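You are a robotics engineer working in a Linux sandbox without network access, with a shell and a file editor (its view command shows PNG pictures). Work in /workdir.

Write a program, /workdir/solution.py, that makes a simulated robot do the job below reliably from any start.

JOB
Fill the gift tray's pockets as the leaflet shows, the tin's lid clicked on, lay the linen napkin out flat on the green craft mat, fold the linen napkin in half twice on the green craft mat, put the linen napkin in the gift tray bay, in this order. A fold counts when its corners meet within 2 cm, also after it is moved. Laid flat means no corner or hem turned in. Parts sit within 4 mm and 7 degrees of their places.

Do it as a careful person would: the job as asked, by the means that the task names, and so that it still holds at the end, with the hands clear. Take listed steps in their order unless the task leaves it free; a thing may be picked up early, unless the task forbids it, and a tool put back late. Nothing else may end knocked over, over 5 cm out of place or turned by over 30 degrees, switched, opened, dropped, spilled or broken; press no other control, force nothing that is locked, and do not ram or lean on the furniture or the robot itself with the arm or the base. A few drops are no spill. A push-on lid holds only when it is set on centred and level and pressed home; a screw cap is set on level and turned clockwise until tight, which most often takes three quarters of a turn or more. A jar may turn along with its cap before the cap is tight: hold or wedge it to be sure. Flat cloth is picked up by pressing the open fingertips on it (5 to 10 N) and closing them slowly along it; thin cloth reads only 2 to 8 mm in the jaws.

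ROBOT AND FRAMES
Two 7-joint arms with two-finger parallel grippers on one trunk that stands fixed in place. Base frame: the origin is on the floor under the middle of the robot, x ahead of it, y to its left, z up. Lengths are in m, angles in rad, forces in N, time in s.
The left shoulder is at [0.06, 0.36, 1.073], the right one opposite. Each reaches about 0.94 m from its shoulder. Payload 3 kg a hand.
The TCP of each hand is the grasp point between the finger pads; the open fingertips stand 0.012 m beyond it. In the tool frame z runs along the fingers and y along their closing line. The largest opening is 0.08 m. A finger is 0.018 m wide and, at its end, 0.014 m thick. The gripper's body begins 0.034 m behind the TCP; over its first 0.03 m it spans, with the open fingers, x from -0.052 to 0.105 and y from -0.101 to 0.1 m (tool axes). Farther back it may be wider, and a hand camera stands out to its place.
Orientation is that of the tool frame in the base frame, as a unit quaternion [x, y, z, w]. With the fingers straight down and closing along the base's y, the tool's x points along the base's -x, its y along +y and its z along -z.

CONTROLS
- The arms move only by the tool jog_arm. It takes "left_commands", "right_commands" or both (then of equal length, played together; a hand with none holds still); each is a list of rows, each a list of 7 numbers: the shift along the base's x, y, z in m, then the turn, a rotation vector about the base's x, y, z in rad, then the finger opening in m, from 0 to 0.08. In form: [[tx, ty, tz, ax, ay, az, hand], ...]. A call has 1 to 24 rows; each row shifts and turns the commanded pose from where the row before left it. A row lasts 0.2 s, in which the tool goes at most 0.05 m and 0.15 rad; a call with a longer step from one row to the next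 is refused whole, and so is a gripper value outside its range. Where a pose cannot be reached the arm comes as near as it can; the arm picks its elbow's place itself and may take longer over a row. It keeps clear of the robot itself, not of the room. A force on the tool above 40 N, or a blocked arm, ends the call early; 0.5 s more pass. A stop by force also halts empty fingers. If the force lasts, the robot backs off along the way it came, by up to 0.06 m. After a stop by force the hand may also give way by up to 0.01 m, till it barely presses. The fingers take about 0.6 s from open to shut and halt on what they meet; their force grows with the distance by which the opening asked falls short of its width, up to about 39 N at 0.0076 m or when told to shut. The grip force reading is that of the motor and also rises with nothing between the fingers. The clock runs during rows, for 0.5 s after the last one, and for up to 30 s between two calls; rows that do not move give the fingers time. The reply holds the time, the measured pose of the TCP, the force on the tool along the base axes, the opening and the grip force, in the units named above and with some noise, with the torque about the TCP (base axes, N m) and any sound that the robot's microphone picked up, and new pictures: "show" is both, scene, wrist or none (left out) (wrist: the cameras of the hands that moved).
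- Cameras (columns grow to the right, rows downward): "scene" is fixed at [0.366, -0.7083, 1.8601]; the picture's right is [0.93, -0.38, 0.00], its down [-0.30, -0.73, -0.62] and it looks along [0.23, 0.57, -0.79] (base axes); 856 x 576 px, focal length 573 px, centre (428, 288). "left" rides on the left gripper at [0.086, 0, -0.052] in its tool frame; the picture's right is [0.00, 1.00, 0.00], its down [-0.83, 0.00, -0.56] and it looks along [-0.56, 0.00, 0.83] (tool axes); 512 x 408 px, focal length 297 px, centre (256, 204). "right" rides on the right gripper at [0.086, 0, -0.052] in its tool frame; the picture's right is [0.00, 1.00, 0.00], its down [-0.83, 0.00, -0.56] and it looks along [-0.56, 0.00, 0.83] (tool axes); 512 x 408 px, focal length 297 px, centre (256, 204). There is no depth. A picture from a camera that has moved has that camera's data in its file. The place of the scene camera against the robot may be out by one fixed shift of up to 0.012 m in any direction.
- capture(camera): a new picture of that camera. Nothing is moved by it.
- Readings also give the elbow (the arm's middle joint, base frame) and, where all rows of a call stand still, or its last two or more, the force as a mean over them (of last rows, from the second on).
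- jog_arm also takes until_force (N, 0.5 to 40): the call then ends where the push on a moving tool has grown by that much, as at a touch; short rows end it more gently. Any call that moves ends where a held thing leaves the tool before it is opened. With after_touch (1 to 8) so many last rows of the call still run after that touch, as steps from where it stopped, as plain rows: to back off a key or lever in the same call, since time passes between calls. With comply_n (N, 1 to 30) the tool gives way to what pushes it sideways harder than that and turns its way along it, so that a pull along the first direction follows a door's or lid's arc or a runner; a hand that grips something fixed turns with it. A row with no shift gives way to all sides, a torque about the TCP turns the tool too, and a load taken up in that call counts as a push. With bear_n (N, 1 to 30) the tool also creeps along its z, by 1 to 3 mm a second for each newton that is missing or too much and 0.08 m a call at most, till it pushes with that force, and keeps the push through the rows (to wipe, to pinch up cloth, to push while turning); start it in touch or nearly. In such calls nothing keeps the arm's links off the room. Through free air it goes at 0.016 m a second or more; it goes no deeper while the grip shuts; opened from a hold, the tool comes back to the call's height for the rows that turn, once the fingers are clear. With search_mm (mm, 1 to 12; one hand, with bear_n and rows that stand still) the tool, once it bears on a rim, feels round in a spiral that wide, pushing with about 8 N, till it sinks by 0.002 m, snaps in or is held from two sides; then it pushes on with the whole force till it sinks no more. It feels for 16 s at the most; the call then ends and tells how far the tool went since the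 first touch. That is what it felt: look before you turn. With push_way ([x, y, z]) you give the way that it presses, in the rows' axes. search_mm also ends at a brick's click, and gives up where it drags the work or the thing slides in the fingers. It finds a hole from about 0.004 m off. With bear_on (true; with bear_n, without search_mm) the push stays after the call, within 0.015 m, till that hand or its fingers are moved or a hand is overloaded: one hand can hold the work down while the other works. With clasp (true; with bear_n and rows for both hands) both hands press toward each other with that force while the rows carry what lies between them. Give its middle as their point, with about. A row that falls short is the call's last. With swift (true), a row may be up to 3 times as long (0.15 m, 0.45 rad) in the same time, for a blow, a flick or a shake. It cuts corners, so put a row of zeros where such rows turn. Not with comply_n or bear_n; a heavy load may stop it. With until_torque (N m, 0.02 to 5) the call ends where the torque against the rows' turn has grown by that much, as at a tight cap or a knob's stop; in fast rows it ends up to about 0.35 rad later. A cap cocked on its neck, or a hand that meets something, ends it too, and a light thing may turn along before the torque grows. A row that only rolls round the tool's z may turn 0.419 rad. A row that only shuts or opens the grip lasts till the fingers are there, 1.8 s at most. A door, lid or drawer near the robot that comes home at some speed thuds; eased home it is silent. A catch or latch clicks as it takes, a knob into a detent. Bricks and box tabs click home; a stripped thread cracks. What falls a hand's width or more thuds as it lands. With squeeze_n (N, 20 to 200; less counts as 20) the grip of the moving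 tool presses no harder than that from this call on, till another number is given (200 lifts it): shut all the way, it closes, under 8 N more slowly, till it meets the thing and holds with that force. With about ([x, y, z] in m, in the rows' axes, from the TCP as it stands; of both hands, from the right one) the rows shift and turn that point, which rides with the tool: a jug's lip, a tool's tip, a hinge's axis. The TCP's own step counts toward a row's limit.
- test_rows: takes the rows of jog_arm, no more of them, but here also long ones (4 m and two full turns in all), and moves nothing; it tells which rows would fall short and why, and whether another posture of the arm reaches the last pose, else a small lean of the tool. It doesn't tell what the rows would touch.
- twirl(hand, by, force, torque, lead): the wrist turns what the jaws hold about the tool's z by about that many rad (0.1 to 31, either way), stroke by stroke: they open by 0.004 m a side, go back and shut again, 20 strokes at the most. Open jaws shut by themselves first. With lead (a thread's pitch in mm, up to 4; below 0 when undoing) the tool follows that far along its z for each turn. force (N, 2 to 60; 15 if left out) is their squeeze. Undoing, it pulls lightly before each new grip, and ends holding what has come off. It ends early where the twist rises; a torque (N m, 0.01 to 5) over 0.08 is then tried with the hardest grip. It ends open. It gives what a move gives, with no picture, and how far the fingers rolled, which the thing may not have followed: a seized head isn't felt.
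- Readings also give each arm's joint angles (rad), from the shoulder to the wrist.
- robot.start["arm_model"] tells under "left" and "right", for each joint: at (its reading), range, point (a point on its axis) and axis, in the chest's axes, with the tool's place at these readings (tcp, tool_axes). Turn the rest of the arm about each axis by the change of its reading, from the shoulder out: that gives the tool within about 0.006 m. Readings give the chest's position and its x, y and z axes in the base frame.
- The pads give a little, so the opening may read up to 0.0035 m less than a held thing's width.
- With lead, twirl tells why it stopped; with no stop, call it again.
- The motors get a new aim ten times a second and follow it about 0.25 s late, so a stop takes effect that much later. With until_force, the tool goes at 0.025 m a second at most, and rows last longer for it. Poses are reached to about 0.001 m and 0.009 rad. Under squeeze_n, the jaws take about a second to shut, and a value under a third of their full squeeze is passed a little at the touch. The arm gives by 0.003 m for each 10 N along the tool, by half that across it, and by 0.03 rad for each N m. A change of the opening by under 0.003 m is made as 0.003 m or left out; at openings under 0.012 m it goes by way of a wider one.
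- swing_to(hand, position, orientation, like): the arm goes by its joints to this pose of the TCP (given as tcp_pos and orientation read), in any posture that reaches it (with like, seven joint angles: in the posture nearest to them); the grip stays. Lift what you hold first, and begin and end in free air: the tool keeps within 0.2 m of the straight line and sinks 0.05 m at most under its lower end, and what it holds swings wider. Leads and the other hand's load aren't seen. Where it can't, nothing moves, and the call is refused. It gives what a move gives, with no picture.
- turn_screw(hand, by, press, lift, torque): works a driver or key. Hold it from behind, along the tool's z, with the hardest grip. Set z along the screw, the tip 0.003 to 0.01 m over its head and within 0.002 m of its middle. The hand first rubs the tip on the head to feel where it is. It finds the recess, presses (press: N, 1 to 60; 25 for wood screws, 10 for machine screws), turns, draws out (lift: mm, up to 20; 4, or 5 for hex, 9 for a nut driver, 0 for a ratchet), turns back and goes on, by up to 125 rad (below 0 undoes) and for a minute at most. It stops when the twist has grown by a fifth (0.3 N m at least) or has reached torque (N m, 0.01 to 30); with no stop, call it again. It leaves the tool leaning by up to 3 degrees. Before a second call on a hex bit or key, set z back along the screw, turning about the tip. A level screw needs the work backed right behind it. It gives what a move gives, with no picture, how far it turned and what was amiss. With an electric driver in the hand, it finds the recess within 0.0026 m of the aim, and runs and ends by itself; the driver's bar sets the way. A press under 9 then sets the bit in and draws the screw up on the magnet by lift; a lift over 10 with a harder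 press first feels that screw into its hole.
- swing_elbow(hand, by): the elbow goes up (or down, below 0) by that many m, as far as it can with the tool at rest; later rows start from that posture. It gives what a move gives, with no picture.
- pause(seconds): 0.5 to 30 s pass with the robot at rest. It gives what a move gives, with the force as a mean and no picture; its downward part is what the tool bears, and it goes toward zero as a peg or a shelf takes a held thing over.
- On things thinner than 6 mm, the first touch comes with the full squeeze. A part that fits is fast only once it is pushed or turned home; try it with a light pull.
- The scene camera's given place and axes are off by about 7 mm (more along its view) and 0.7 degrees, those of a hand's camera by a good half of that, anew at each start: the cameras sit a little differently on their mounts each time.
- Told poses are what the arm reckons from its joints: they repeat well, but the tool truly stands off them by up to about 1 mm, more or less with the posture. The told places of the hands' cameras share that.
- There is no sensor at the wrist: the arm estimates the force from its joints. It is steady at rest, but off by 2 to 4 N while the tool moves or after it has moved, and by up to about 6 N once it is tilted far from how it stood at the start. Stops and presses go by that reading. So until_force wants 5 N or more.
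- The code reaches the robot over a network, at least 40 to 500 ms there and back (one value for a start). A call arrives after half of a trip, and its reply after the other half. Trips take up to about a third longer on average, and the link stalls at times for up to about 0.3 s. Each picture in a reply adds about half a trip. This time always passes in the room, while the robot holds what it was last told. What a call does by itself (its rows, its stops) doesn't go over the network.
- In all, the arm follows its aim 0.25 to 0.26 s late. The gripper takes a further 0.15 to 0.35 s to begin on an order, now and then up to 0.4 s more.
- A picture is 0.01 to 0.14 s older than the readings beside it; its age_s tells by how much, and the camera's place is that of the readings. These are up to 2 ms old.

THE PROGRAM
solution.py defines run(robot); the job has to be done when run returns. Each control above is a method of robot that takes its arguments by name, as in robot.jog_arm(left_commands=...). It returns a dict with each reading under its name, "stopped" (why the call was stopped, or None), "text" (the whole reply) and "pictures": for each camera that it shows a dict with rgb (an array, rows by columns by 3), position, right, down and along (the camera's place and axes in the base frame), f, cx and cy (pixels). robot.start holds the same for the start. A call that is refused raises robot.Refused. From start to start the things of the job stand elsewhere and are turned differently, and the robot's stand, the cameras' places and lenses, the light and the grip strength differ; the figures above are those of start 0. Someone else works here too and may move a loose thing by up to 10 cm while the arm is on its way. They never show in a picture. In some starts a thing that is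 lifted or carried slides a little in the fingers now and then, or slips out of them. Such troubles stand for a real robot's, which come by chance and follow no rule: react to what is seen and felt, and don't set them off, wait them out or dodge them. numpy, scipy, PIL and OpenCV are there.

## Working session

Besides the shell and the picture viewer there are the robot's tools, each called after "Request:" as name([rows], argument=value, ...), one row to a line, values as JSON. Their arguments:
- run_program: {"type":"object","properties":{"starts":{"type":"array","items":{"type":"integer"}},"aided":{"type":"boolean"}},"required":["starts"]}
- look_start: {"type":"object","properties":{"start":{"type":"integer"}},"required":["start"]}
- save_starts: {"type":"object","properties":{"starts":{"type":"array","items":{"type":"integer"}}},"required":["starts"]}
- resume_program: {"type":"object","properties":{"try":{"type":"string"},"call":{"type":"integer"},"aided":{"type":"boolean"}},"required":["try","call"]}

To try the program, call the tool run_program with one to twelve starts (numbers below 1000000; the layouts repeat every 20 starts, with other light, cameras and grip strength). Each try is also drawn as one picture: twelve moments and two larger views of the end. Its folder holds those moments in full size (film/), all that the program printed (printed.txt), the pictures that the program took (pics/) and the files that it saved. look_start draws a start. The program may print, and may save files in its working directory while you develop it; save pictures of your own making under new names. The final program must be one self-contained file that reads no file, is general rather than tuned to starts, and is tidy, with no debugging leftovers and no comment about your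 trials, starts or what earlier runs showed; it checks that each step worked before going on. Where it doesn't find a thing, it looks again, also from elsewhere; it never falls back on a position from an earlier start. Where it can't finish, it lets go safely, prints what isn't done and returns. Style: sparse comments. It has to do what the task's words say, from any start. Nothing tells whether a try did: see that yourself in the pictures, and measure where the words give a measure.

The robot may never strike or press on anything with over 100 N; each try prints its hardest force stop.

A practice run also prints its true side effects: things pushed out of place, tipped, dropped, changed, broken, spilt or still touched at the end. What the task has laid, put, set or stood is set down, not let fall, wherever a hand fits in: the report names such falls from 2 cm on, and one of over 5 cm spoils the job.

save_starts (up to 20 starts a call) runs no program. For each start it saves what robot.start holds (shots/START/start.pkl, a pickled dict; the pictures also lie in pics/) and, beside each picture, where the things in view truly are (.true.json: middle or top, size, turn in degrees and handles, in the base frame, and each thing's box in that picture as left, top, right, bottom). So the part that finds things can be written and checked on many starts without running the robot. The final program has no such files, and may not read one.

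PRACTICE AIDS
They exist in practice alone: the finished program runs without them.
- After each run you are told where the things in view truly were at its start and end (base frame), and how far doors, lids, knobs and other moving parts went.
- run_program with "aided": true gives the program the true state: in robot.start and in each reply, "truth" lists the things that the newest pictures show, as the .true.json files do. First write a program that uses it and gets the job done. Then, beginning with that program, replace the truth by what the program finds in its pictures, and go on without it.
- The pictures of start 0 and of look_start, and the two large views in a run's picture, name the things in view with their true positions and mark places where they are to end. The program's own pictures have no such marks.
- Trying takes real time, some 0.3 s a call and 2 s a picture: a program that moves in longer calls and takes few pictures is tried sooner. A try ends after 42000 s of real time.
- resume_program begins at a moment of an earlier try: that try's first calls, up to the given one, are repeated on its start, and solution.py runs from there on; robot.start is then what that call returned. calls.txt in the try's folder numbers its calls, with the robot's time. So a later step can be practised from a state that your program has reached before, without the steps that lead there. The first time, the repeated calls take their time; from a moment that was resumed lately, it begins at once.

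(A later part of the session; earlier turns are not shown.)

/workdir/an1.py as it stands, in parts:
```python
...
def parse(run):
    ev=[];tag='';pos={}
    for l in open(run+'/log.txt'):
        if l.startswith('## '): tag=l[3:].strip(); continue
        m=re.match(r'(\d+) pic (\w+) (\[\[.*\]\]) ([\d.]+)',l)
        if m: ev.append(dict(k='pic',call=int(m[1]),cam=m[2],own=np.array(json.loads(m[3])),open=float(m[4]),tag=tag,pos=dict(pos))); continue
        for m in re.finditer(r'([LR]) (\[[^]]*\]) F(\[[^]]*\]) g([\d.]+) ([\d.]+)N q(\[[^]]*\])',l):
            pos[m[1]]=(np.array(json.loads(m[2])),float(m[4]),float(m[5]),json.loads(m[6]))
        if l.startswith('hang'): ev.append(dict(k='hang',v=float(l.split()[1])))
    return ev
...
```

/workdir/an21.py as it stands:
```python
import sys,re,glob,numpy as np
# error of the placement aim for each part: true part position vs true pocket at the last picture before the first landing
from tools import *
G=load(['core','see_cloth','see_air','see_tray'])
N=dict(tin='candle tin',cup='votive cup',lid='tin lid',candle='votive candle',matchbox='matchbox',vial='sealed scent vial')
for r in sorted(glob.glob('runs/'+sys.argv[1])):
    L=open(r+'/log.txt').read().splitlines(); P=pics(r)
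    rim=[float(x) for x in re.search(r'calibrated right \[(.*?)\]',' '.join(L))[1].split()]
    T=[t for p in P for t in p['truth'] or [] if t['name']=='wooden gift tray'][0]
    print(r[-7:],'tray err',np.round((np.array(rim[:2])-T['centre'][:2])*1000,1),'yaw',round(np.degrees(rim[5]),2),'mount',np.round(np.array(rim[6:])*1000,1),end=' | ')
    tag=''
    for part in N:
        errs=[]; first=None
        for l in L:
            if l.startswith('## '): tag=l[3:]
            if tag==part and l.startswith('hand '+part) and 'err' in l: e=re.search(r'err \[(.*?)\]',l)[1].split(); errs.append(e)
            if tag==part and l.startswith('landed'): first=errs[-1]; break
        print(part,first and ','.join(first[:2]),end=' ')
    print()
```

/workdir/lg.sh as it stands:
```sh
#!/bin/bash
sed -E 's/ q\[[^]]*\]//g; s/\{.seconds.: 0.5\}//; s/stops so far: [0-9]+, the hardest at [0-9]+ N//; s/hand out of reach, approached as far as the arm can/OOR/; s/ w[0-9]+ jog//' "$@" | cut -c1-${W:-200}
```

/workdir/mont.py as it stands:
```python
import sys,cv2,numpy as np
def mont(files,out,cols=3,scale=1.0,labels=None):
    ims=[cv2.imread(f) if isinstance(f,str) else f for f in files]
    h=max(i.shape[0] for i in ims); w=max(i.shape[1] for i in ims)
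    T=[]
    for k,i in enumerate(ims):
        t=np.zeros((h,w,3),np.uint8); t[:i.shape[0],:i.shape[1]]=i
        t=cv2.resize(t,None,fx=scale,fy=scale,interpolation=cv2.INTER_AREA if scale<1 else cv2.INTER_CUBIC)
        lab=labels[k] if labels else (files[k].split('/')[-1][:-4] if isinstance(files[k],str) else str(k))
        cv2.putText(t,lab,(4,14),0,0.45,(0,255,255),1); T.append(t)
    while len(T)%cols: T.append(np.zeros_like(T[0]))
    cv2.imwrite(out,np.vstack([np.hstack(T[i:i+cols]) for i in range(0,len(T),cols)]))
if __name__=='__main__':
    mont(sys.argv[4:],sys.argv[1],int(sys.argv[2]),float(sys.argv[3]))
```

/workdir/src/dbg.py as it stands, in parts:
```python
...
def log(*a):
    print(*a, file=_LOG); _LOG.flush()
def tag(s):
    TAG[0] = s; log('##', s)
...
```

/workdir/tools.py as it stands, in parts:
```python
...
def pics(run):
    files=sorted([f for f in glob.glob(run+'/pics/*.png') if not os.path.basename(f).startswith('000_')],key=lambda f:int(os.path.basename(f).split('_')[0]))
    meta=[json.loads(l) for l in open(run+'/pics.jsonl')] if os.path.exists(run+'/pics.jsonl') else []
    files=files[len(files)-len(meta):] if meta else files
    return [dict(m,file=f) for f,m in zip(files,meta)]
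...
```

Request:
run_program(starts=[41,46,50,42,47,52,55,56,57,58,59,44], aided=true)

```text
start 41: the program ran to its end; ended at 168 s after 135 calls; force stops 0; side effects: none; picture: runs/052_start41/film.png
truly, at the start (base frame, m): votive cup middle [0.532, -0.449, 0.757], turned 90.0 degrees; candle tin middle [0.453, -0.51, 0.76], turned 160.0 degrees; sealed scent vial middle [0.615, -0.415, 0.771], turned -29.0 degrees; matchbox middle [0.431, -0.372, 0.758], turned -137.0 degrees; votive candle middle [0.598, -0.321, 0.765], turned -151.0 degrees; tin lid middle [0.345, -0.414, 0.746], turned -131.0 degrees; linen napkin middle [0.626, -0.115, 0.762], its own corners [[0.581, -0.212, 0.745], [0.69, -0.156, 0.741], [0.689, -0.135, 0.75], [0.529, -0.05, 0.756]], 22% lying open; green craft mat top [0.535, 0.3, 0.742], turned -90.0 degrees; gift tray bay top [0.415, -0.143, 0.745], turned -90.0 degrees; gift set leaflet middle [0.777, -0.363, 0.883], turned -90.0 degrees; wooden gift tray middle [0.415, -0.18, 0.754], turned -90.0 degrees; blue flower glass middle [0.515, -0.675, 0.77], turned -90.0 degrees; blue flower glass middle [0.605, -0.675, 0.77], turned -90.0 degrees; blue flower glass middle [0.575, -0.755, 0.77], turned -90.0 degrees; blue flower glass middle [0.485, -0.76, 0.77], turned -90.0 degrees
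truly, at the end (base frame, m): votive cup middle [0.496, -0.292, 0.769], turned 120.0 degrees; candle tin middle [0.427, -0.291, 0.772], turned 159.0 degrees; sealed scent vial middle [0.367, -0.292, 0.783], turned -28.0 degrees; matchbox middle [0.324, -0.292, 0.77], turned -90.0 degrees; votive candle middle [0.495, -0.292, 0.782], turned -106.0 degrees; tin lid middle [0.427, -0.291, 0.789], turned -165.0 degrees; linen napkin middle [0.626, -0.115, 0.762], its own corners [[0.581, -0.212, 0.745], [0.69, -0.156, 0.741], [0.689, -0.135, 0.75], [0.529, -0.05, 0.756]], 22% lying open; green craft mat top [0.535, 0.3, 0.742], turned -90.0 degrees; gift tray bay top [0.415, -0.143, 0.745], turned -90.0 degrees; wooden gift tray middle [0.415, -0.18, 0.754], turned -90.0 degrees; gift set leaflet middle [0.777, -0.363, 0.883], turned -90.0 degrees
! cup ommanded pose now lies on; filled

start 46: the program ran to its end; ended at 179 s after 123 calls; force stops 0; side effects: none; picture: runs/052_start46/film.png
truly, at the start (base frame, m): votive cup middle [0.606, -0.3, 0.757], turned 101.0 degrees; candle tin middle [0.448, -0.435, 0.76], turned -23.0 degrees; sealed scent vial middle [0.37, -0.523, 0.771], turned -58.0 degrees; matchbox middle [0.588, -0.438, 0.758], turned 22.0 degrees; votive candle middle [0.346, -0.327, 0.765], turned 159.0 degrees; tin lid middle [0.326, -0.438, 0.746], turned -118.0 degrees; linen napkin middle [0.626, -0.065, 0.762], its own corners [[0.581, -0.162, 0.745], [0.69, -0.106, 0.741], [0.689, -0.085, 0.75], [0.529, 0.0, 0.756]], 22% lying open; green craft mat top [0.535, 0.35, 0.742], turned -90.0 degrees; gift tray bay top [0.415, -0.093, 0.745], turned -90.0 degrees; gift set leaflet middle [0.776, -0.31, 0.883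], turned -90.0 degrees; wooden gift tray middle [0.415, -0.13, 0.754], turned -90.0 degrees; blue flower glass middle [0.605, -0.625, 0.77], turned -90.0 degrees; blue flower glass middle [0.515, -0.625, 0.77], turned -90.0 degrees
truly, at the end (base frame, m): votive cup middle [0.494, -0.242, 0.769], turned 116.0 degrees; candle tin middle [0.427, -0.242, 0.772], turned -8.0 degrees; sealed scent vial middle [0.367, -0.242, 0.783], turned -27.0 degrees; matchbox middle [0.324, -0.242, 0.77], turned 90.0 degrees; votive candle middle [0.493, -0.242, 0.782], turned 99.0 degrees; tin lid middle [0.427, -0.242, 0.789], turned -78.0 degrees; linen napkin middle [0.626, -0.065, 0.762], its own corners [[0.581, -0.162, 0.745], [0.69, -0.106, 0.741], [0.689, -0.085, 0.75], [0.529, 0.0, 0.756]], 22% lying open; green craft mat top [0.535, 0.35, 0.742], turned -90.0 degrees; gift tray bay top [0.415, -0.093, 0.745], turned -90.0 degrees; wooden gift tray middle [0.415, -0.13, 0.754], turned -90.0 degrees; gift set leaflet middle [0.776, -0.31, 0.883], turned -90.0 degrees; blue flower glass middle [0.515, -0.625, 0.77], turned -90.0 degrees
filled

start 50: the program ran to its end; ended at 184 s after 157 calls; force stops 0; side effects: none; picture: runs/052_start50/film.png
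truly, at the start (base frame, m): votive cup middle [0.674, -0.354, 0.757], turned -152.0 degrees; candle tin middle [0.466, -0.235, 0.76], turned 153.0 degrees; sealed scent vial middle [0.683, -0.142, 0.771], turned 180.0 degrees; matchbox middle [0.672, -0.209, 0.758], turned 166.0 degrees; votive candle middle [0.471, -0.322, 0.765], turned 105.0 degrees; tin lid middle [0.365, -0.192, 0.746], turned -157.0 degrees; linen napkin middle [0.676, 0.085, 0.762], its own corners [[0.632, -0.012, 0.745], [0.74, 0.044, 0.741], [0.739, 0.065, 0.75], [0.579, 0.15, 0.756]], 22% lying open; green craft mat top [0.585, 0.5, 0.742], turned -90.0 degrees; gift tray bay top [0.465, 0.057, 0.745], turned -90.0 degrees; wooden gift tray middle [0.465, 0.02, 0.754], turned -90.0 degrees; gift set leaflet middle [0.823, -0.152, 0.883], turned -89.0 degrees; blue flower glass middle [0.565, -0.475, 0.77], turned -90.0 degrees
truly, at the end (base frame, m): votive cup middle [0.544, -0.092, 0.769], turned -121.0 degrees; candle tin middle [0.475, -0.092, 0.772], turned 168.0 degrees; sealed scent vial middle [0.415, -0.092, 0.783], turned 150.0 degrees; matchbox middle [0.373, -0.092, 0.77], turned 91.0 degrees; votive candle middle [0.543, -0.093, 0.782], turned 134.0 degrees; tin lid middle [0.475, -0.092, 0.789], turned 171.0 degrees; linen napkin middle [0.676, 0.085, 0.762], its own corners [[0.631, -0.012, 0.745], [0.74, 0.044, 0.741], [0.739, 0.065, 0.75], [0.578, 0.15, 0.755]], 22% lying open; gift tray bay top [0.464, 0.057, 0.745], turned -90.0 degrees; wooden gift tray middle [0.464, 0.02, 0.754], turned -90.0 degrees; gift set leaflet middle [0.823, -0.152, 0.883], turned -89.0 degrees; blue flower glass middle [0.565, -0.475, 0.77], turned -90.0 degrees
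! tin  tin has moved; ~tin ~matchbox ~matchbox ~matchbox ~matchbox ~matchbox ~vial filled

start 42: the program ran to its end; ended at 170 s after 136 calls; force stops 0; side effects: none; picture: runs/052_start42/film.png
truly, at the start (base frame, m): votive cup middle [0.596, -0.469, 0.757], turned -145.0 degrees; candle tin middle [0.437, -0.406, 0.76], turned 97.0 degrees; sealed scent vial middle [0.311, -0.513, 0.771], turned 58.0 degrees; matchbox middle [0.507, -0.496, 0.758], turned 152.0 degrees; votive candle middle [0.589, -0.272, 0.765], turned -72.0 degrees; tin lid middle [0.293, -0.398, 0.746], turned 37.0 degrees; linen napkin middle [0.626, -0.114, 0.762], its own corners [[0.582, -0.212, 0.745], [0.69, -0.156, 0.741], [0.689, -0.135, 0.75], [0.529, -0.049, 0.756]], 22% lying open; green craft mat top [0.535, 0.3, 0.742], turned -90.0 degrees; gift tray bay top [0.415, -0.143, 0.745], turned -90.0 degrees; wooden gift tray middle [0.415, -0.18, 0.754], turned -90.0 degrees; gift set leaflet middle [0.776, -0.36, 0.883], turned -90.0 degrees
truly, at the end (base frame, m): votive cup middle [0.494, -0.291, 0.769], turned -115.0 degrees; candle tin middle [0.428, -0.291, 0.772], turned 113.0 degrees; sealed scent vial middle [0.367, -0.291, 0.783], turned 88.0 degrees; matchbox middle [0.323, -0.291, 0.77], turned 90.0 degrees; votive candle middle [0.493, -0.292, 0.782], turned -72.0 degrees; tin lid middle [0.428, -0.291, 0.789], turned 102.0 degrees; linen napkin middle [0.626, -0.114, 0.762], its own corners [[0.582, -0.212, 0.745], [0.69, -0.156, 0.741], [0.689, -0.135, 0.75], [0.529, -0.049, 0.756]], 22% lying open; gift tray bay top [0.415, -0.143, 0.745], turned -90.0 degrees; wooden gift tray middle [0.415, -0.18, 0.754], turned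 -90.0 degrees; gift set leaflet middle [0.776, -0.36, 0.883], turned -90.0 degrees; blue flower glass middle [0.515, -0.675, 0.77], turned -90.0 degrees
! lid  lid has moved; filled

start 47: the program ran to its end; ended at 155 s after 121 calls; force stops 0; side effects: none; picture: runs/052_start47/film.png
truly, at the start (base frame, m): votive cup middle [0.58, -0.196, 0.757], turned -76.0 degrees; candle tin middle [0.498, -0.309, 0.76], turned -106.0 degrees; sealed scent vial middle [0.362, -0.294, 0.771], turned -53.0 degrees; matchbox middle [0.283, -0.301, 0.758], turned -31.0 degrees; votive candle middle [0.628, -0.358, 0.765], turned 90.0 degrees; tin lid middle [0.347, -0.407, 0.746], turned 134.0 degrees; linen napkin middle [0.626, -0.014, 0.762], its own corners [[0.582, -0.112, 0.745], [0.69, -0.056, 0.741], [0.689, -0.035, 0.75], [0.529, 0.051, 0.756]], 22% lying open; green craft mat top [0.535, 0.4, 0.742], turned -90.0 degrees; gift tray bay top [0.415, -0.043, 0.745], turned -90.0 degrees; gift set leaflet middle [0.776, -0.26, 0.883], turned -90.0 degrees; wooden gift tray middle [0.415, -0.08, 0.754], turned -90.0 degrees; blue flower glass middle [0.515, -0.575, 0.77], turned -90.0 degrees; blue flower glass middle [0.605, -0.575, 0.77], turned -90.0 degrees
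truly, at the end (base frame, m): votive cup middle [0.495, -0.192, 0.769], turned -31.0 degrees; candle tin middle [0.428, -0.191, 0.772], turned -91.0 degrees; sealed scent vial middle [0.366, -0.192, 0.783], turned -68.0 degrees; matchbox middle [0.323, -0.192, 0.77], turned -90.0 degrees; votive candle middle [0.495, -0.193, 0.782], turned 105.0 degrees; tin lid middle [0.428, -0.191, 0.789], turned -136.0 degrees; linen napkin middle [0.626, -0.014, 0.762], its own corners [[0.582, -0.112, 0.745], [0.69, -0.056, 0.741], [0.689, -0.035, 0.75], [0.529, 0.051, 0.756]], 22% lying open; gift tray bay top [0.415, -0.043, 0.745], turned -90.0 degrees; wooden gift tray middle [0.415, -0.08, 0.754], turned -90.0 degrees; gift set leaflet middle [0.776, -0.26, 0.883], turned -90.0 degrees; blue flower glass middle [0.515, -0.575, 0.77], turned -90.0 degrees
filled

start 52: the program ran to its end; ended at 227 s after 140 calls; force stops 0; side effects: none; picture: runs/052_start52/film.png
truly, at the start (base frame, m): votive cup middle [0.615, -0.387, 0.757], turned 175.0 degrees; candle tin middle [0.465, -0.332, 0.76], turned -68.0 degrees; sealed scent vial middle [0.626, -0.306, 0.771], turned 48.0 degrees; matchbox middle [0.388, -0.43, 0.758], turned 153.0 degrees; votive candle middle [0.582, -0.183, 0.765], turned 57.0 degrees; tin lid middle [0.34, -0.334, 0.746], turned 102.0 degrees; linen napkin middle [0.626, -0.015, 0.762], its own corners [[0.581, -0.112, 0.745], [0.69, -0.056, 0.741], [0.689, -0.035, 0.75], [0.529, 0.05, 0.756]], 22% lying open; green craft mat top [0.535, 0.4, 0.742], turned -90.0 degrees; gift tray bay top [0.415, -0.043, 0.745], turned -90.0 degrees; wooden gift tray middle [0.415, -0.08, 0.754], turned -90.0 degrees;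 gift set leaflet middle [0.776, -0.26, 0.883], turned -90.0 degrees
truly, at the end (base frame, m): votive cup middle [0.496, -0.192, 0.769], turned 100.0 degrees; candle tin middle [0.428, -0.192, 0.772], turned -38.0 degrees; sealed scent vial middle [0.368, -0.191, 0.783], turned 47.0 degrees; matchbox middle [0.323, -0.192, 0.77], turned -90.0 degrees; votive candle middle [0.496, -0.192, 0.782], turned 57.0 degrees; tin lid middle [0.428, -0.192, 0.789], turned 118.0 degrees; linen napkin middle [0.626, -0.015, 0.762], its own corners [[0.581, -0.112, 0.745], [0.69, -0.056, 0.741], [0.689, -0.035, 0.75], [0.529, 0.05, 0.756]], 22% lying open; green craft mat top [0.535, 0.4, 0.742], turned -90.0 degrees; gift tray bay top [0.415, -0.043, 0.745], turned -90.0 degrees; wooden gift tray middle [0.415, -0.08, 0.754], turned -90.0 degrees; gift set leaflet middle [0.776, -0.26, 0.883], turned -90.0 degrees; blue flower glass middle [0.515, -0.575, 0.77], turned -90.0 degrees
! matchbox e held thing left the too; filled

start 55: the program ran to its end; ended at 165 s after 133 calls; force stops 1, the hardest at 40 N; side effects: none; picture: runs/052_start55/film.png
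truly, at the start (base frame, m): votive cup middle [0.466, -0.45, 0.757], turned 9.0 degrees; candle tin middle [0.503, -0.354, 0.76], turned -104.0 degrees; sealed scent vial middle [0.683, -0.47, 0.771], turned -79.0 degrees; matchbox middle [0.768, -0.427, 0.758], turned -46.0 degrees; votive candle middle [0.673, -0.346, 0.765], turned 93.0 degrees; tin lid middle [0.59, -0.479, 0.746], turned 149.0 degrees; linen napkin middle [0.776, -0.065, 0.762], its own corners [[0.731, -0.162, 0.745], [0.84, -0.106, 0.741], [0.839, -0.085, 0.75], [0.679, 0.0, 0.756]], 22% lying open; green craft mat top [0.685, 0.35, 0.742], turned -90.0 degrees; gift tray bay top [0.565, -0.093, 0.745], turned -90.0 degrees; wooden gift tray middle [0.565, -0.13, 0.754], turned -90.0 degrees; gift set leaflet middle [0.926, -0.31, 0.883], turned -90.0 degrees
truly, at the end (base frame, m): votive cup middle [0.644, -0.242, 0.769], turned 39.0 degrees; candle tin middle [0.577, -0.243, 0.772], turned -89.0 degrees; sealed scent vial middle [0.516, -0.242, 0.783], turned -64.0 degrees; matchbox middle [0.473, -0.242, 0.77], turned -90.0 degrees; votive candle middle [0.642, -0.242, 0.782], turned 108.0 degrees; tin lid middle [0.577, -0.243, 0.789], turned 168.0 degrees; linen napkin middle [0.776, -0.065, 0.762], its own corners [[0.731, -0.162, 0.745], [0.84, -0.106, 0.741], [0.839, -0.085, 0.75], [0.679, 0.0, 0.755]], 22% lying open; green craft mat top [0.685, 0.35, 0.742], turned -90.0 degrees; gift tray bay top [0.565, -0.093, 0.745], turned -90.0 degrees; wooden gift tray middle [0.565, -0.13, 0.754], turned -90.0 degrees; gift set leaflet middle [0.926, -0.31, 0.883], turned -90.0 degrees; blue flower glass middle [0.665, -0.625, 0.77], turned -90.0 degrees
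~tin ~cup ~matchbox ~vial filled

start 56: the program ran to its end; ended at 214 s after 121 calls; force stops 0; side effects: none; picture: runs/052_start56/film.png
truly, at the start (base frame, m): votive cup middle [0.663, -0.329, 0.757], turned 79.0 degrees; candle tin middle [0.739, -0.248, 0.76], turned -163.0 degrees; sealed scent vial middle [0.672, -0.235, 0.771], turned 84.0 degrees; matchbox middle [0.543, -0.327, 0.758], turned 83.0 degrees; votive candle middle [0.49, -0.42, 0.765], turned 124.0 degrees; tin lid middle [0.63, -0.446, 0.746], turned -10.0 degrees; linen napkin middle [0.726, -0.015, 0.762], its own corners [[0.681, -0.112, 0.745], [0.79, -0.056, 0.741], [0.789, -0.035, 0.75], [0.629, 0.05, 0.756]], 22% lying open; green craft mat top [0.635, 0.4, 0.742], turned -90.0 degrees; gift tray bay top [0.515, -0.043, 0.745], turned -90.0 degrees; gift set leaflet middle [0.876, -0.26, 0.883], turned -90.0 degrees; wooden gift tray middle [0.515, -0.08, 0.754], turned -90.0 degrees; blue flower glass middle [0.615, -0.575, 0.77], turned -90.0 degrees; blue flower glass middle [0.705, -0.575, 0.77], turned -90.0 degrees
truly, at the end (base frame, m): votive cup middle [0.595, -0.192, 0.769], turned 19.0 degrees; candle tin middle [0.527, -0.192, 0.772], turned -146.0 degrees; sealed scent vial middle [0.467, -0.191, 0.783], turned 114.0 degrees; matchbox middle [0.423, -0.193, 0.77], turned 90.0 degrees; votive candle middle [0.593, -0.193, 0.782], turned 151.0 degrees; tin lid middle [0.527, -0.192, 0.789], turned 11.0 degrees; linen napkin middle [0.726, -0.015, 0.762], its own corners [[0.681, -0.112, 0.745], [0.79, -0.056, 0.741], [0.789, -0.035, 0.75], [0.628, 0.05, 0.755]], 22% lying open; green craft mat top [0.635, 0.4, 0.742], turned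 -90.0 degrees; gift tray bay top [0.515, -0.043, 0.745], turned -90.0 degrees; wooden gift tray middle [0.515, -0.08, 0.754], turned -90.0 degrees; gift set leaflet middle [0.876, -0.26, 0.883], turned -90.0 degrees; blue flower glass middle [0.615, -0.575, 0.77], turned -90.0 degrees
filled

start 57: the program ran to its end; ended at 185 s after 160 calls; force stops 1, the hardest at 40 N; side effects: none; picture: runs/052_start57/film.png
truly, at the start (base frame, m): votive cup middle [0.607, -0.331, 0.757], turned 149.0 degrees; candle tin middle [0.523, -0.287, 0.76], turned 176.0 degrees; sealed scent vial middle [0.412, -0.292, 0.771], turned -20.0 degrees; matchbox middle [0.449, -0.441, 0.758], turned 173.0 degrees; votive candle middle [0.73, -0.153, 0.765], turned 4.0 degrees; tin lid middle [0.453, -0.375, 0.746], turned 122.0 degrees; linen napkin middle [0.726, -0.014, 0.762], its own corners [[0.682, -0.112, 0.745], [0.79, -0.056, 0.741], [0.789, -0.035, 0.75], [0.629, 0.051, 0.756]], 22% lying open; green craft mat top [0.635, 0.4, 0.742], turned -90.0 degrees; gift tray bay top [0.515, -0.043, 0.745], turned -90.0 degrees; wooden gift tray middle [0.515, -0.08, 0.754], turned -90.0 degrees; gift set leaflet middle [0.876, -0.26, 0.883], turned -90.0 degrees
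truly, at the end (base frame, m): votive cup middle [0.592, -0.193, 0.769], turned 162.0 degrees; candle tin middle [0.525, -0.192, 0.772], turned 131.0 degrees; sealed scent vial middle [0.464, -0.193, 0.783], turned -36.0 degrees; matchbox middle [0.422, -0.193, 0.77], turned -90.0 degrees; votive candle middle [0.59, -0.193, 0.782], turned 49.0 degrees; tin lid middle [0.525, -0.192, 0.789], turned 14.0 degrees; linen napkin middle [0.726, -0.014, 0.762], its own corners [[0.682, -0.112, 0.745], [0.79, -0.056, 0.741], [0.789, -0.035, 0.75], [0.627, 0.05, 0.755]], 22% lying open; green craft mat top [0.635, 0.4, 0.742], turned -90.0 degrees; gift tray bay top [0.513, -0.044, 0.745], turned -90.0 degrees; wooden gift tray middle [0.513, -0.081, 0.754], turned -90.0 degrees; gift set leaflet middle [0.876, -0.26, 0.883], turned -90.0 degrees; blue flower glass middle [0.615, -0.575, 0.77], turned -90.0 degrees
~matchbox ~matchbox ~matchbox ~vial ~vial ~vial ~vial ~vial ~vial ~vial ~vial ~vial filled

start 58: the program ran to its end; ended at 187 s after 121 calls; force stops 0; side effects: none; picture: runs/052_start58/film.png
truly, at the start (base frame, m): votive cup middle [0.675, -0.412, 0.757], turned 21.0 degrees; candle tin middle [0.546, -0.384, 0.76], turned 129.0 degrees; sealed scent vial middle [0.722, -0.335, 0.771], turned 35.0 degrees; matchbox middle [0.454, -0.38, 0.758], turned 54.0 degrees; votive candle middle [0.743, -0.209, 0.765], turned -155.0 degrees; tin lid middle [0.451, -0.288, 0.746], turned 1.0 degrees; linen napkin middle [0.726, -0.015, 0.762], its own corners [[0.681, -0.112, 0.745], [0.79, -0.056, 0.741], [0.789, -0.035, 0.75], [0.629, 0.05, 0.756]], 22% lying open; green craft mat top [0.635, 0.4, 0.742], turned -90.0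 degrees; gift tray bay top [0.515, -0.043, 0.745], turned -90.0 degrees; wooden gift tray middle [0.515, -0.08, 0.754], turned -90.0 degrees; gift set leaflet middle [0.876, -0.26, 0.883], turned -90.0 degrees; blue flower glass middle [0.615, -0.575, 0.77], turned -90.0 degrees; blue flower glass middle [0.705, -0.575, 0.77], turned -90.0 degrees
truly, at the end (base frame, m): votive cup middle [0.596, -0.192, 0.769], turned -8.0 degrees; candle tin middle [0.527, -0.191, 0.772], turned 144.0 degrees; sealed scent vial middle [0.468, -0.192, 0.783], turned 35.0 degrees; matchbox middle [0.424, -0.193, 0.77], turned 90.0 degrees; votive candle middle [0.595, -0.193, 0.782], turned -155.0 degrees; tin lid middle [0.527, -0.191, 0.789], turned -58.0 degrees; linen napkin middle [0.726, -0.015, 0.762], its own corners [[0.681, -0.112, 0.745], [0.79, -0.056, 0.741], [0.789, -0.035, 0.75], [0.629, 0.051, 0.756]], 22% lying open; gift tray bay top [0.515, -0.043, 0.745], turned -90.0 degrees; wooden gift tray middle [0.515, -0.08, 0.754], turned -90.0 degrees; gift set leaflet middle [0.876, -0.26, 0.883], turned -90.0 degrees; blue flower glass middle [0.615, -0.575, 0.77], turned -90.0 degrees
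filled

start 59: the program ran to its end; ended at 234 s after 140 calls; force stops 0; side effects: none; picture: runs/052_start59/film.png
truly, at the start (base frame, m): votive cup middle [0.593, -0.288, 0.757], turned 92.0 degrees; candle tin middle [0.637, -0.479, 0.76], turned -117.0 degrees; sealed scent vial middle [0.417, -0.446, 0.771], turned -58.0 degrees; matchbox middle [0.33, -0.437, 0.758], turned 160.0 degrees; votive candle middle [0.518, -0.414, 0.765], turned -129.0 degrees; tin lid middle [0.314, -0.523, 0.746], turned -100.0 degrees; linen napkin middle [0.626, -0.114, 0.762], its own corners [[0.582, -0.212, 0.745], [0.69, -0.156, 0.741], [0.689, -0.135, 0.75], [0.529, -0.049, 0.756]], 22% lying open; green craft mat top [0.535, 0.3, 0.742], turned -90.0 degrees; gift tray bay top [0.415, -0.143, 0.745], turned -90.0 degrees; wooden gift tray middle [0.415, -0.18, 0.754], turned -90.0 degrees; gift set leaflet middle [0.776, -0.36, 0.883], turned -90.0 degrees; blue flower glass middle [0.515, -0.675, 0.77], turned -90.0 degrees; blue flower glass middle [0.605, -0.675, 0.77], turned -90.0 degrees
truly, at the end (base frame, m): votive cup middle [0.494, -0.292, 0.769], turned 62.0 degrees; candle tin middle [0.426, -0.292, 0.772], turned -72.0 degrees; sealed scent vial middle [0.368, -0.292, 0.783], turned -43.0 degrees; matchbox middle [0.324, -0.291, 0.77], turned -90.0 degrees; votive candle middle [0.494, -0.291, 0.782], turned -97.0 degrees; tin lid middle [0.426, -0.292, 0.789], turned -11.0 degrees; linen napkin middle [0.626, -0.114, 0.762], its own corners [[0.581, -0.212, 0.745], [0.69, -0.156, 0.741], [0.689, -0.135, 0.75], [0.529, -0.049, 0.756]], 22% lying open; gift tray bay top [0.415, -0.143, 0.745], turned -90.0 degrees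; wooden gift tray middle [0.415, -0.18, 0.754], turned -90.0 degrees; gift set leaflet middle [0.776, -0.36, 0.883], turned -90.0 degrees; blue flower glass middle [0.515, -0.675, 0.77], turned -90.0 degrees
! candle e held thing left the too; filled

start 44: the program ran to its end; ended at 165 s after 121 calls; force stops 0; side effects: none; picture: runs/052_start44/film.png
truly, at the start (base frame, m): votive cup middle [0.721, -0.265, 0.757], turned 170.0 degrees; candle tin middle [0.444, -0.401, 0.76], turned 67.0 degrees; sealed scent vial middle [0.439, -0.499, 0.771], turned -89.0 degrees; matchbox middle [0.662, -0.492, 0.758], turned 98.0 degrees; votive candle middle [0.526, -0.434, 0.765], turned 120.0 degrees; tin lid middle [0.507, -0.518, 0.746], turned -20.0 degrees; linen napkin middle [0.726, -0.114, 0.762], its own corners [[0.682, -0.212, 0.745], [0.79, -0.156, 0.741], [0.789, -0.135, 0.75], [0.629, -0.049, 0.756]], 22% lying open; green craft mat top [0.635, 0.3, 0.742], turned -90.0 degrees; gift tray bay top [0.515, -0.143, 0.745], turned -90.0 degrees; wooden gift tray middle [0.515, -0.18, 0.754], turned -90.0 degrees; gift set leaflet middle [0.876, -0.36, 0.883], turned -90.0 degrees; blue flower glass middle [0.615, -0.675, 0.77], turned -90.0 degrees; blue flower glass middle [0.705, -0.675, 0.77], turned -90.0 degrees
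truly, at the end (base frame, m): votive cup middle [0.595, -0.293, 0.769], turned 80.0 degrees; candle tin middle [0.528, -0.293, 0.772], turned 142.0 degrees; sealed scent vial middle [0.467, -0.292, 0.783], turned -74.0 degrees; matchbox middle [0.424, -0.294, 0.77], turned 90.0 degrees; votive candle middle [0.594, -0.292, 0.782], turned 135.0 degrees; tin lid middle [0.528, -0.293, 0.789], turned 39.0 degrees; linen napkin middle [0.726, -0.114, 0.762], its own corners [[0.682, -0.212, 0.745], [0.79, -0.156, 0.741], [0.789, -0.135, 0.75], [0.628, -0.05, 0.755]], 22% lying open; green craft mat top [0.635, 0.3, 0.742], turned -90.0 degrees; gift tray bay top [0.515, -0.143, 0.745], turned -90.0 degrees; wooden gift tray middle [0.515, -0.18, 0.754], turned -90.0 degrees; gift set leaflet middle [0.876, -0.36, 0.883], turned -90.0 degrees
filled
```

```bash
cd /workdir; python3 an21.py '052*' | cut -c1-100; for s in 57 55; do grep -E "^(##|calibrated|tray|slid|landed|near|hand|plan)|stopped in" runs/052_start$s/log.txt | ./lg.sh | cut -c1-130 | grep -v "as much as was\|changed by" | awk '/## matchbox/,0' | head -32; done
```

```text
start41 tray err [ 0.1 -0.5] yaw -0.05 mount [-1.1 -4.5  3.3  2.5 -6.4  1.6] | tin 0.1,0.3 cup -3.1,
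start42 tray err [ 0.5 -0.5] yaw -0.05 mount [ 1.6  0.4  7.4 -7.3 -3.8  2.8] | tin -0.1,1.1 cup -3.4
start44 tray err [ 0.1 -0.3] yaw 0.11 mount [-1.6 -1.9  6.1 -4.2 -3.8 -3.9] | tin -0.,1.3 cup -3.,1.
start46 tray err [-0.5 -0.8] yaw -0.0 mount [ 5.   2.7  2.5 -4.2 -4.2  1.2] | tin -3.4,0.3 cup -4.3,
start47 tray err [-0.2 -0.5] yaw 0.06 mount [ 1.8  0.7 -1.2  1.9  5.7 -3.1] | tin -2.2,0.7 cup 0.5,0
start50 tray err [-0.4 -0.4] yaw 0.01 mount [-1.2 -0.3 10.6  1.2  2.4 -3.7] | tin -0.3,0.5 cup -3.5,
start52 tray err [-0.1 -1. ] yaw -0.01 mount [-4.9  2.   5.5 -3.5  3.1  3.3] | tin -2.,-1.4 cup 0.1,
start55 tray err [ 0.4 -0.3] yaw -0.03 mount [-0.2 -3.   5.2  2.   4.9  9.5] | tin 0.7,0.3 cup -2.9,
start56 tray err [-0.3 -0.4] yaw 0.04 mount [-2.3 -4.2 -2.2  2.4 -7.4 -3.1] | tin -1.5,0.4 cup -1.1,
start57 tray err [-1.  -0.7] yaw 0.07 mount [-0.5 -2.8 -1.6 -2.8  1.3 -8.9] | tin -1.8,0.5 cup -3.8,
start58 tray err [ 0.2 -1.5] yaw -0.12 mount [-4.  -1.4 -7.6 -0.6 -0.4  2.7] | tin -3.9,-1. cup -0.5
start59 tray err [ 0.1 -0.9] yaw -0.08 mount [-4.6  0.1  1.   2.1 -3.2 -4.3] | tin -2.1,0. cup 0.7,0
## matchbox
plan matchbox [ 0.6723  0.032   0.     -0.0923  1.572   0.015 ]
near matchbox err [-0.2 -0.2  0. ] true [0.449, -0.441, 0.758] [0.74, 0.776] tilt 0 0.1
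hand matchbox err [0.  0.  0.1] true [0.449, -0.441, 0.758] [0.74, 0.776] tilt 0 0.3
hand matchbox err [-2.3  0.6  3.3] true [0.449, -0.441, 0.758] [0.74, 0.776] tilt 0 0.3
tray [ -1.3684  -0.2306 -14.5645] 0.62
hand matchbox err [-0.2 -1.6  0.3] true [0.422, -0.19, 0.834] [0.816, 0.852] tilt 0 0.3
slid [-1.2722 -0.1809  2.7265] [-0.0417 -0.5859  0.0892]
102 t126.5 {'until_force': 12} R [0.4223, -0.1938, 0.7971] F[1.2, -1.1, 2.5] g0.0146 19.3N stopped in row 3 (right hand): the forc
landed [0. 0.] [-1.3985 -0.6709 14.1972]
105 t129.4 {'until_force': 12} R [0.4234, -0.1953, 0.7983] F[1.5, -0.6, 1.7] g0.0146 18.9N stopped in row 4 (right hand): the forc
landed [0.0025 0.    ] [-0.2985 -2.1709 15.3972]
108 t132.1 {'until_force': 12} R [0.4237, -0.1909, 0.7987] F[1.0, -1.2, 1.7] g0.0146 18.9N  stopped in row 3 (right hand): the for
landed [-0.0025  0.    ] [ 0.0015  2.2291 15.7972]
111 t135.6 {'until_force': 12} R [0.4211, -0.1934, 0.7828] F[0.7, -1.3, 1.0] g0.0146 19.0N  stopped in row 7 (right hand): the for
landed [0.     0.0025] [-2.5985 -0.2709 -0.1028]
## vial
plan vial [0.064  0.034  0.     0.2618 0.     0.027 ]
near vial err [-0.9 -0.4  0. ] true [0.412, -0.292, 0.771] [0.74, 0.802] tilt 0 
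hand vial err [ 0.1 -0.2 -0.1] true [0.412, -0.292, 0.771] [0.74, 0.802] tilt 0 
hand vial err [-1.1 -0.5  1. ] true [0.412, -0.292, 0.771] [0.74, 0.802] tilt 0 
tray [-2.7434  0.2418 -5.9736] 0.81
hand vial err [-1.1  0.6  0.7] true [0.467, -0.192, 0.846] [0.815, 0.877] tilt 0 
slid [0.1792 0.1042 0.2017] [-0.1588  0.3074 -0.    ]
127 t152.7 {'until_force': 12} R [0.466, -0.1917, 0.8005] F[-2.0, -0.6, 2.6] g0.0268 38.1N  stopped in row 4 (right hand): the for
landed [0. 0.] [-0.7175  0.4208 14.1999]
130 t155.7 {'until_force': 12} R [0.4652, -0.1923, 0.7991] F[0.6, -1.1, 0.0] g0.0268 38.1N  stopped in row 4 (right hand): the for
landed [0.0025 0.    ] [-1.5175 -0.1792 12.7999]
133 t158.5 {'until_force': 12} R [0.4682, -0.1919, 0.8019] F[0.8, 0.0, 0.9] g0.0268 38.2N  stopped in row 3 (right hand): the forc
landed [-0.0025  0.    ] [ 1.4825  0.2208 15.5999]
136 t161.4 {'until_force': 12} R [0.467, -0.1898, 0.8012] F[0.6, -1.1, 0.7] g0.0268 38.1N  stopped in row 4 (right hand): the forc
landed [0.     0.0025] [ 0.2825  2.3208 14.8999]
## matchbox
plan matchbox [ 2.2987  0.0334 -0.1745  0.7731 -0.0006  0.053 ]
near matchbox err [0.7 0.5 0. ] true [0.768, -0.427, 0.758] [0.74, 0.776] tilt 0 0.4
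hand matchbox err [0.8 0.5 0.1] true [0.768, -0.427, 0.758] [0.74, 0.776] tilt 0 0.4
hand matchbox err [ 1.6  1.1 -0.1] true [0.767, -0.427, 0.758] [0.74, 0.776] tilt 0 0.2
tray [-2.2778  0.0299  1.4272] 0.64
hand matchbox err [ 0.3  0.4 -0.4] true [0.473, -0.241, 0.834] [0.816, 0.852] tilt 0 -0.3
slid [ 0.4726  0.291  -0.6104] [-0.185  -0.3588 -0.1484]
108 t135.3 {'until_force': 12} R [0.474, -0.2403, 0.7988] F[-1.6, -1.0, 0.1] g0.0531 18.1N  stopped in row 4 (right hand): the for
landed [0. 0.] [-0.8778  1.3368 13.3983]
111 t138.9 {'until_force': 12} R [0.4725, -0.242, 0.7844] F[-2.7, 0.9, 0.3] g0.0531 17.9N  stopped in row 7 (right hand): the forc
landed [0.0025 0.    ] [-2.4446 -0.5685 -1.0015]
## vial
plan vial [ 0.0282  0.034   0.     -0.2618  0.      0.027 ]
near vial err [0.  0.9 0. ] true [0.683, -0.47, 0.771] [0.74, 0.802] tilt 0 
hand vial err [0.6 0.7 0.2] true [0.683, -0.47, 0.771] [0.74, 0.802] tilt 0 
hand vial err [ 1.4  0.4 -0.2] true [0.683, -0.469, 0.771] [0.74, 0.802] tilt 0 
tray [-1.7378 -0.0238 -0.5852] 0.89
hand vial err [ 0.9  0.  -0.6] true [0.518, -0.241, 0.847] [0.816, 0.878] tilt 0 
slid [-0.2486 -0.1656  0.0131] [-0.1431  0.1205  0.0005]
127 t158.4 {'until_force': 12} R [0.5182, -0.2406, 0.7988] F[-0.5, 1.5, -0.7] g0.0262 29.7N  stopped in row 5 (right hand): the fo
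landed [0. 0.] [ 0.5827  0.9342 12.3022]
130 t162.2 {'until_force': 12} R [0.5157, -0.2417, 0.7858] F[-0.8, -0.5, 0.2] g0.0262 30.0N  stopped in row 7 (right hand): the fo
landed [0.0025 0.    ] [-1.9173 -0.1658 -0.6978]
## mat
```

```bash
cd /workdir; cat > an25.py <<'E'
import sys,re
from tools import *
for r in sorted(glob.glob('runs/'+sys.argv[1])):
    L=open(r+'/log.txt').read().splitlines(); P=pics(r); out=[]
    tr={p['call']:t['centre'] for p in P for t in p['truth'] or [] if t['name']=='wooden gift tray'}; t0=np.array(tr[min(tr)]); call=0; tag=''
    for l in L:
        if l.startswith('## '): tag=l[3:]
        m=re.match(r'(\d+) pic',l)
        if m: call=int(m[1])
        if l.startswith('tray ['):
            v=[float(x) for x in re.findall(r'-?\d+\.\d*',l)]
            out.append(f"{tag[:3]} {v[0]:.1f},{v[1]:.1f},{v[2]:.0f} s{v[3]:.1f} T{np.round((np.array(tr.get(call,t0))-t0)[:2]*1000).astype(int).tolist()}".replace(', ',','))
    print(r[-2:],' | '.join(out[:7]))
E
python3 an25.py '052*'; grep -B3 -A3 "at 40 N" runs/052_start57/log.txt | head -8 | cut -c1-330; grep -B3 -A3 "at 40 N" runs/052_start55/log.txt | head -5 | cut -c1-330; grep -B2 -A2 TROUBLE runs/052_start41/log.txt | cut -c1-330
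```

```text
41 tin -0.3,0.2,2 s0.7 T[0,0] | cup 0.1,0.3,3 s0.6 T[0,0] | lid -0.1,0.0,1 s0.8 T[0,0] | can 0.1,0.4,3 s0.4 T[0,0] | mat -0.8,0.2,1 s0.6 T[0,0] | via -0.4,0.3,5 s0.9 T[0,0]
42 tin -0.5,0.4,-2 s0.5 T[0,0] | cup 0.7,0.2,1 s0.6 T[0,0] | lid 0.2,0.3,0 s0.6 T[0,0] | can 0.4,0.7,1 s0.4 T[0,0] | mat -0.7,0.7,5 s0.6 T[0,0] | via -0.3,0.6,3 s0.9 T[0,0]
44 tin -0.3,0.2,-1 s0.6 T[0,0] | cup 0.6,0.2,2 s0.6 T[0,0] | lid -1.0,0.9,1 s0.9 T[0,0] | can -0.2,-0.1,4 s0.3 T[0,0] | mat -1.3,0.6,8 s0.6 T[0,0] | via -1.0,-0.1,9 s0.9 T[0,-1]
46 tin -0.3,0.2,1 s0.6 T[0,0] | cup -0.1,-0.2,4 s0.6 T[0,0] | lid -0.1,0.3,2 s0.6 T[0,0] | can 0.3,-0.0,3 s0.4 T[0,0] | mat -0.4,0.5,4 s0.6 T[0,0] | via -0.6,0.3,5 s0.9 T[0,0]
47 tin -0.0,0.1,0 s0.6 T[0,0] | cup 0.1,0.1,0 s0.5 T[0,0] | lid -0.0,0.0,-0 s0.8 T[0,0] | can 0.5,0.0,1 s0.4 T[0,0] | mat -0.4,0.1,5 s0.6 T[0,0] | via -0.7,0.2,6 s1.0 T[0,0]
50 tin -0.1,-0.1,1 s0.6 T[0,0] | cup -0.4,-0.5,-5 s0.5 T[-1,0] | lid -0.7,-0.2,-3 s0.5 T[-1,0] | can -1.1,-1.1,-7 s0.3 T[-1,0] | mat -1.8,-0.1,-1 s0.8 T[-1,0] | mat -1.8,-0.3,-0 s0.8 T[-1,0] | via -1.6,-0.5,-3 s0.9 T[-1,0]
52 tin -0.0,-0.3,0 s0.6 T[0,0] | cup 0.4,0.0,4 s0.6 T[0,0] | lid 0.0,-0.1,1 s0.8 T[0,0] | can 0.3,-0.2,2 s0.3 T[0,0] | mat -0.2,0.2,2 s0.7 T[0,0] | via -0.5,0.3,5 s1.0 T[0,0]
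55 tin -0.1,-0.1,1 s0.6 T[0,0] | cup -0.4,-0.3,-2 s0.6 T[-1,0] | lid -0.9,-0.5,-2 s0.6 T[-1,0] | can -0.6,-0.2,-2 s0.3 T[-1,0] | mat -2.3,0.0,1 s0.6 T[-1,0] | via -1.7,-0.0,-1 s0.9 T[-1,0]
56 tin -0.2,-0.0,1 s0.6 T[0,0] | cup 0.3,-0.0,2 s0.6 T[0,0] | lid -0.4,0.2,1 s0.8 T[0,0] | can -0.0,-0.1,2 s0.4 T[0,0] | mat -0.2,-0.1,-1 s0.7 T[0,0] | via -1.4,-0.2,4 s0.8 T[-1,-1]
57 tin -0.2,0.5,1 s0.6 T[0,0] | cup 0.5,-0.2,2 s0.6 T[0,0] | lid -2.1,0.0,-10 s0.8 T[-2,0] | can -1.4,-0.2,-10 s0.4 T[-2,0] | mat -1.4,-0.2,-15 s0.6 T[-2,0] | via -2.7,0.2,-6 s0.8 T[-2,0] | via -2.0,-0.0,-4 s0.9 T[-2,0]
58 tin -0.3,-0.2,0 s0.6 T[0,0] | cup 0.2,-0.2,3 s0.6 T[0,0] | lid -0.5,-0.6,3 s0.8 T[0,0] | can 0.3,-0.2,2 s0.4 T[0,0] | mat -1.1,0.4,8 s0.6 T[0,0] | via -0.6,0.0,3 s1.0 T[0,0]
59 tin 0.1,0.2,0 s0.6 T[0,0] | cup 0.5,0.1,4 s0.6 T[0,0] | lid -0.0,0.3,0 s0.8 T[0,0] | can 0.2,-0.0,2 s0.4 T[0,0] | mat -0.4,-0.3,-1 s0.7 T[0,0] | via -0.3,0.3,4 s0.9 T[0,0]
landed [0.0025 0.    ] [-0.2985 -2.1709 15.3972]
106 t130.2 w517 jog  R [0.4242, -0.1953, 0.8033] F[0.9, -0.8, -0.9] g0.0146 18.8N q[0.25, 0.21, 0.15, 2.7, -0.14, 0.24, -1.04]
107 t130.9 w520 jog  R [0.4241, -0.1907, 0.8039] F[0.4, -3.0, -0.1] g0.0146 18.1N q[0.26, 0.21, 0.15, 2.7, -0.14, 0.25, -1.03]
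108 t132.1 w526 jog {'until_force': 12} R [0.4237, -0.1909, 0.7987] F[1.0, -1.2, 1.7] g0.0146 18.9N q[0.26, 0.23, 0.14, 2.7, -0.15, 0.23, -1.02] stops so far: 1, the hardest at 40 N stopped in row 3 (right hand): the force on the tool passed its limit at 40 N (the readings are from after the stop); the commanded pose is now the 
landed [-0.0025  0.    ] [ 0.0015  2.2291 15.7972]
109 t132.8 w529 jog  R [0.4237, -0.191, 0.8039] F[0.9, -1.3, -0.6] g0.0146 19.2N q[0.25, 0.21, 0.15, 2.7, -0.14, 0.25, -1.03] stops so far: 1, the hardest at 40 N
110 t133.6 w533 jog  R [0.4216, -0.193, 0.8037] F[2.0, 0.8, -0.8] g0.0146 19.2N q[0.25, 0.2, 0.15, 2.71, -0.14, 0.24, -1.03] stops so far: 1, the hardest at 40 N
111 t135.6 w545 jog {'until_force': 12} R [0.4211, -0.1934, 0.7828] F[0.7, -1.3, 1.0] g0.0146 19.0N q[0.28, 0.28, 0.11, 2.69, -0.19, 0.18, -0.99] stops so far: 1, the hardest at 40 N stopped in row 7 (right hand): the force on the tool changed by as much as was asked; the commanded pose now lies on the row's line, as far along a
slid [ 0.2309  0.3313 -0.6658] [ 0.0618  0.8699 -0.0093]
90 t113.6 w454 jog  R [0.6407, -0.2419, 0.8585] F[-0.8, 2.1, -1.3] g0.0429 30.0N q[0.2, 0.44, 0.01, 2.06, -0.01, 0.65, -0.05]
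91 t114.6 w458 jog  R [0.6409, -0.242, 0.833] F[0.2, -0.6, 0.0] g0.0429 29.7N q[0.2, 0.49, 0.01, 2.05, -0.01, 0.6, -0.05]
92 t117.3 w470 jog {'until_force': 12} R [0.6412, -0.242, 0.7996] F[-2.1, 0.4, 0.8] g0.0429 30.5N q[0.2, 0.56, 0.01, 2.04, -0.01, 0.54, -0.05] stops so far: 1, the hardest at 40 N stopped in row 11 (right hand): the force on the tool passed its limit at 40 N (the readings are from after the stop); the commanded pose is now the m
landed [0. 0.] [-0.6868  0.075  -0.2025]
40 t56.8 w187 jog  R [0.5312, -0.4479, 0.8004] F[-0.6, 0.6, 0.6] g0.0749 0.0N q[-0.17, 0.35, -0.01, 2.45, 0.02, 0.33, -0.2]
41 t58.2 w192 jog {'until_force': 12} R [0.5311, -0.4481, 0.7866] F[-0.3, -0.1, 1.3] g0.0745 0.1N q[-0.17, 0.39, -0.01, 2.45, 0.02, 0.3, -0.19] stopped in row 1 (right hand): the force on the tool changed by as much as was asked; the commanded pose now lies on the row's line, as far along as the tool got
TROUBLE a move ended early: stopped in row 1 (right hand): the force on the tool changed by as much as was asked; the commanded pose now lies on the row's line, as far along as the tool got
42 pic right
43 t59.6 w198 jog  R [0.5311, -0.4481, 0.7866] F[-0.4, -0.1, 0.8] g0.0798 0.1N q[-0.17, 0.39, -0.01, 2.45, 0.02, 0.3, -0.2]
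```

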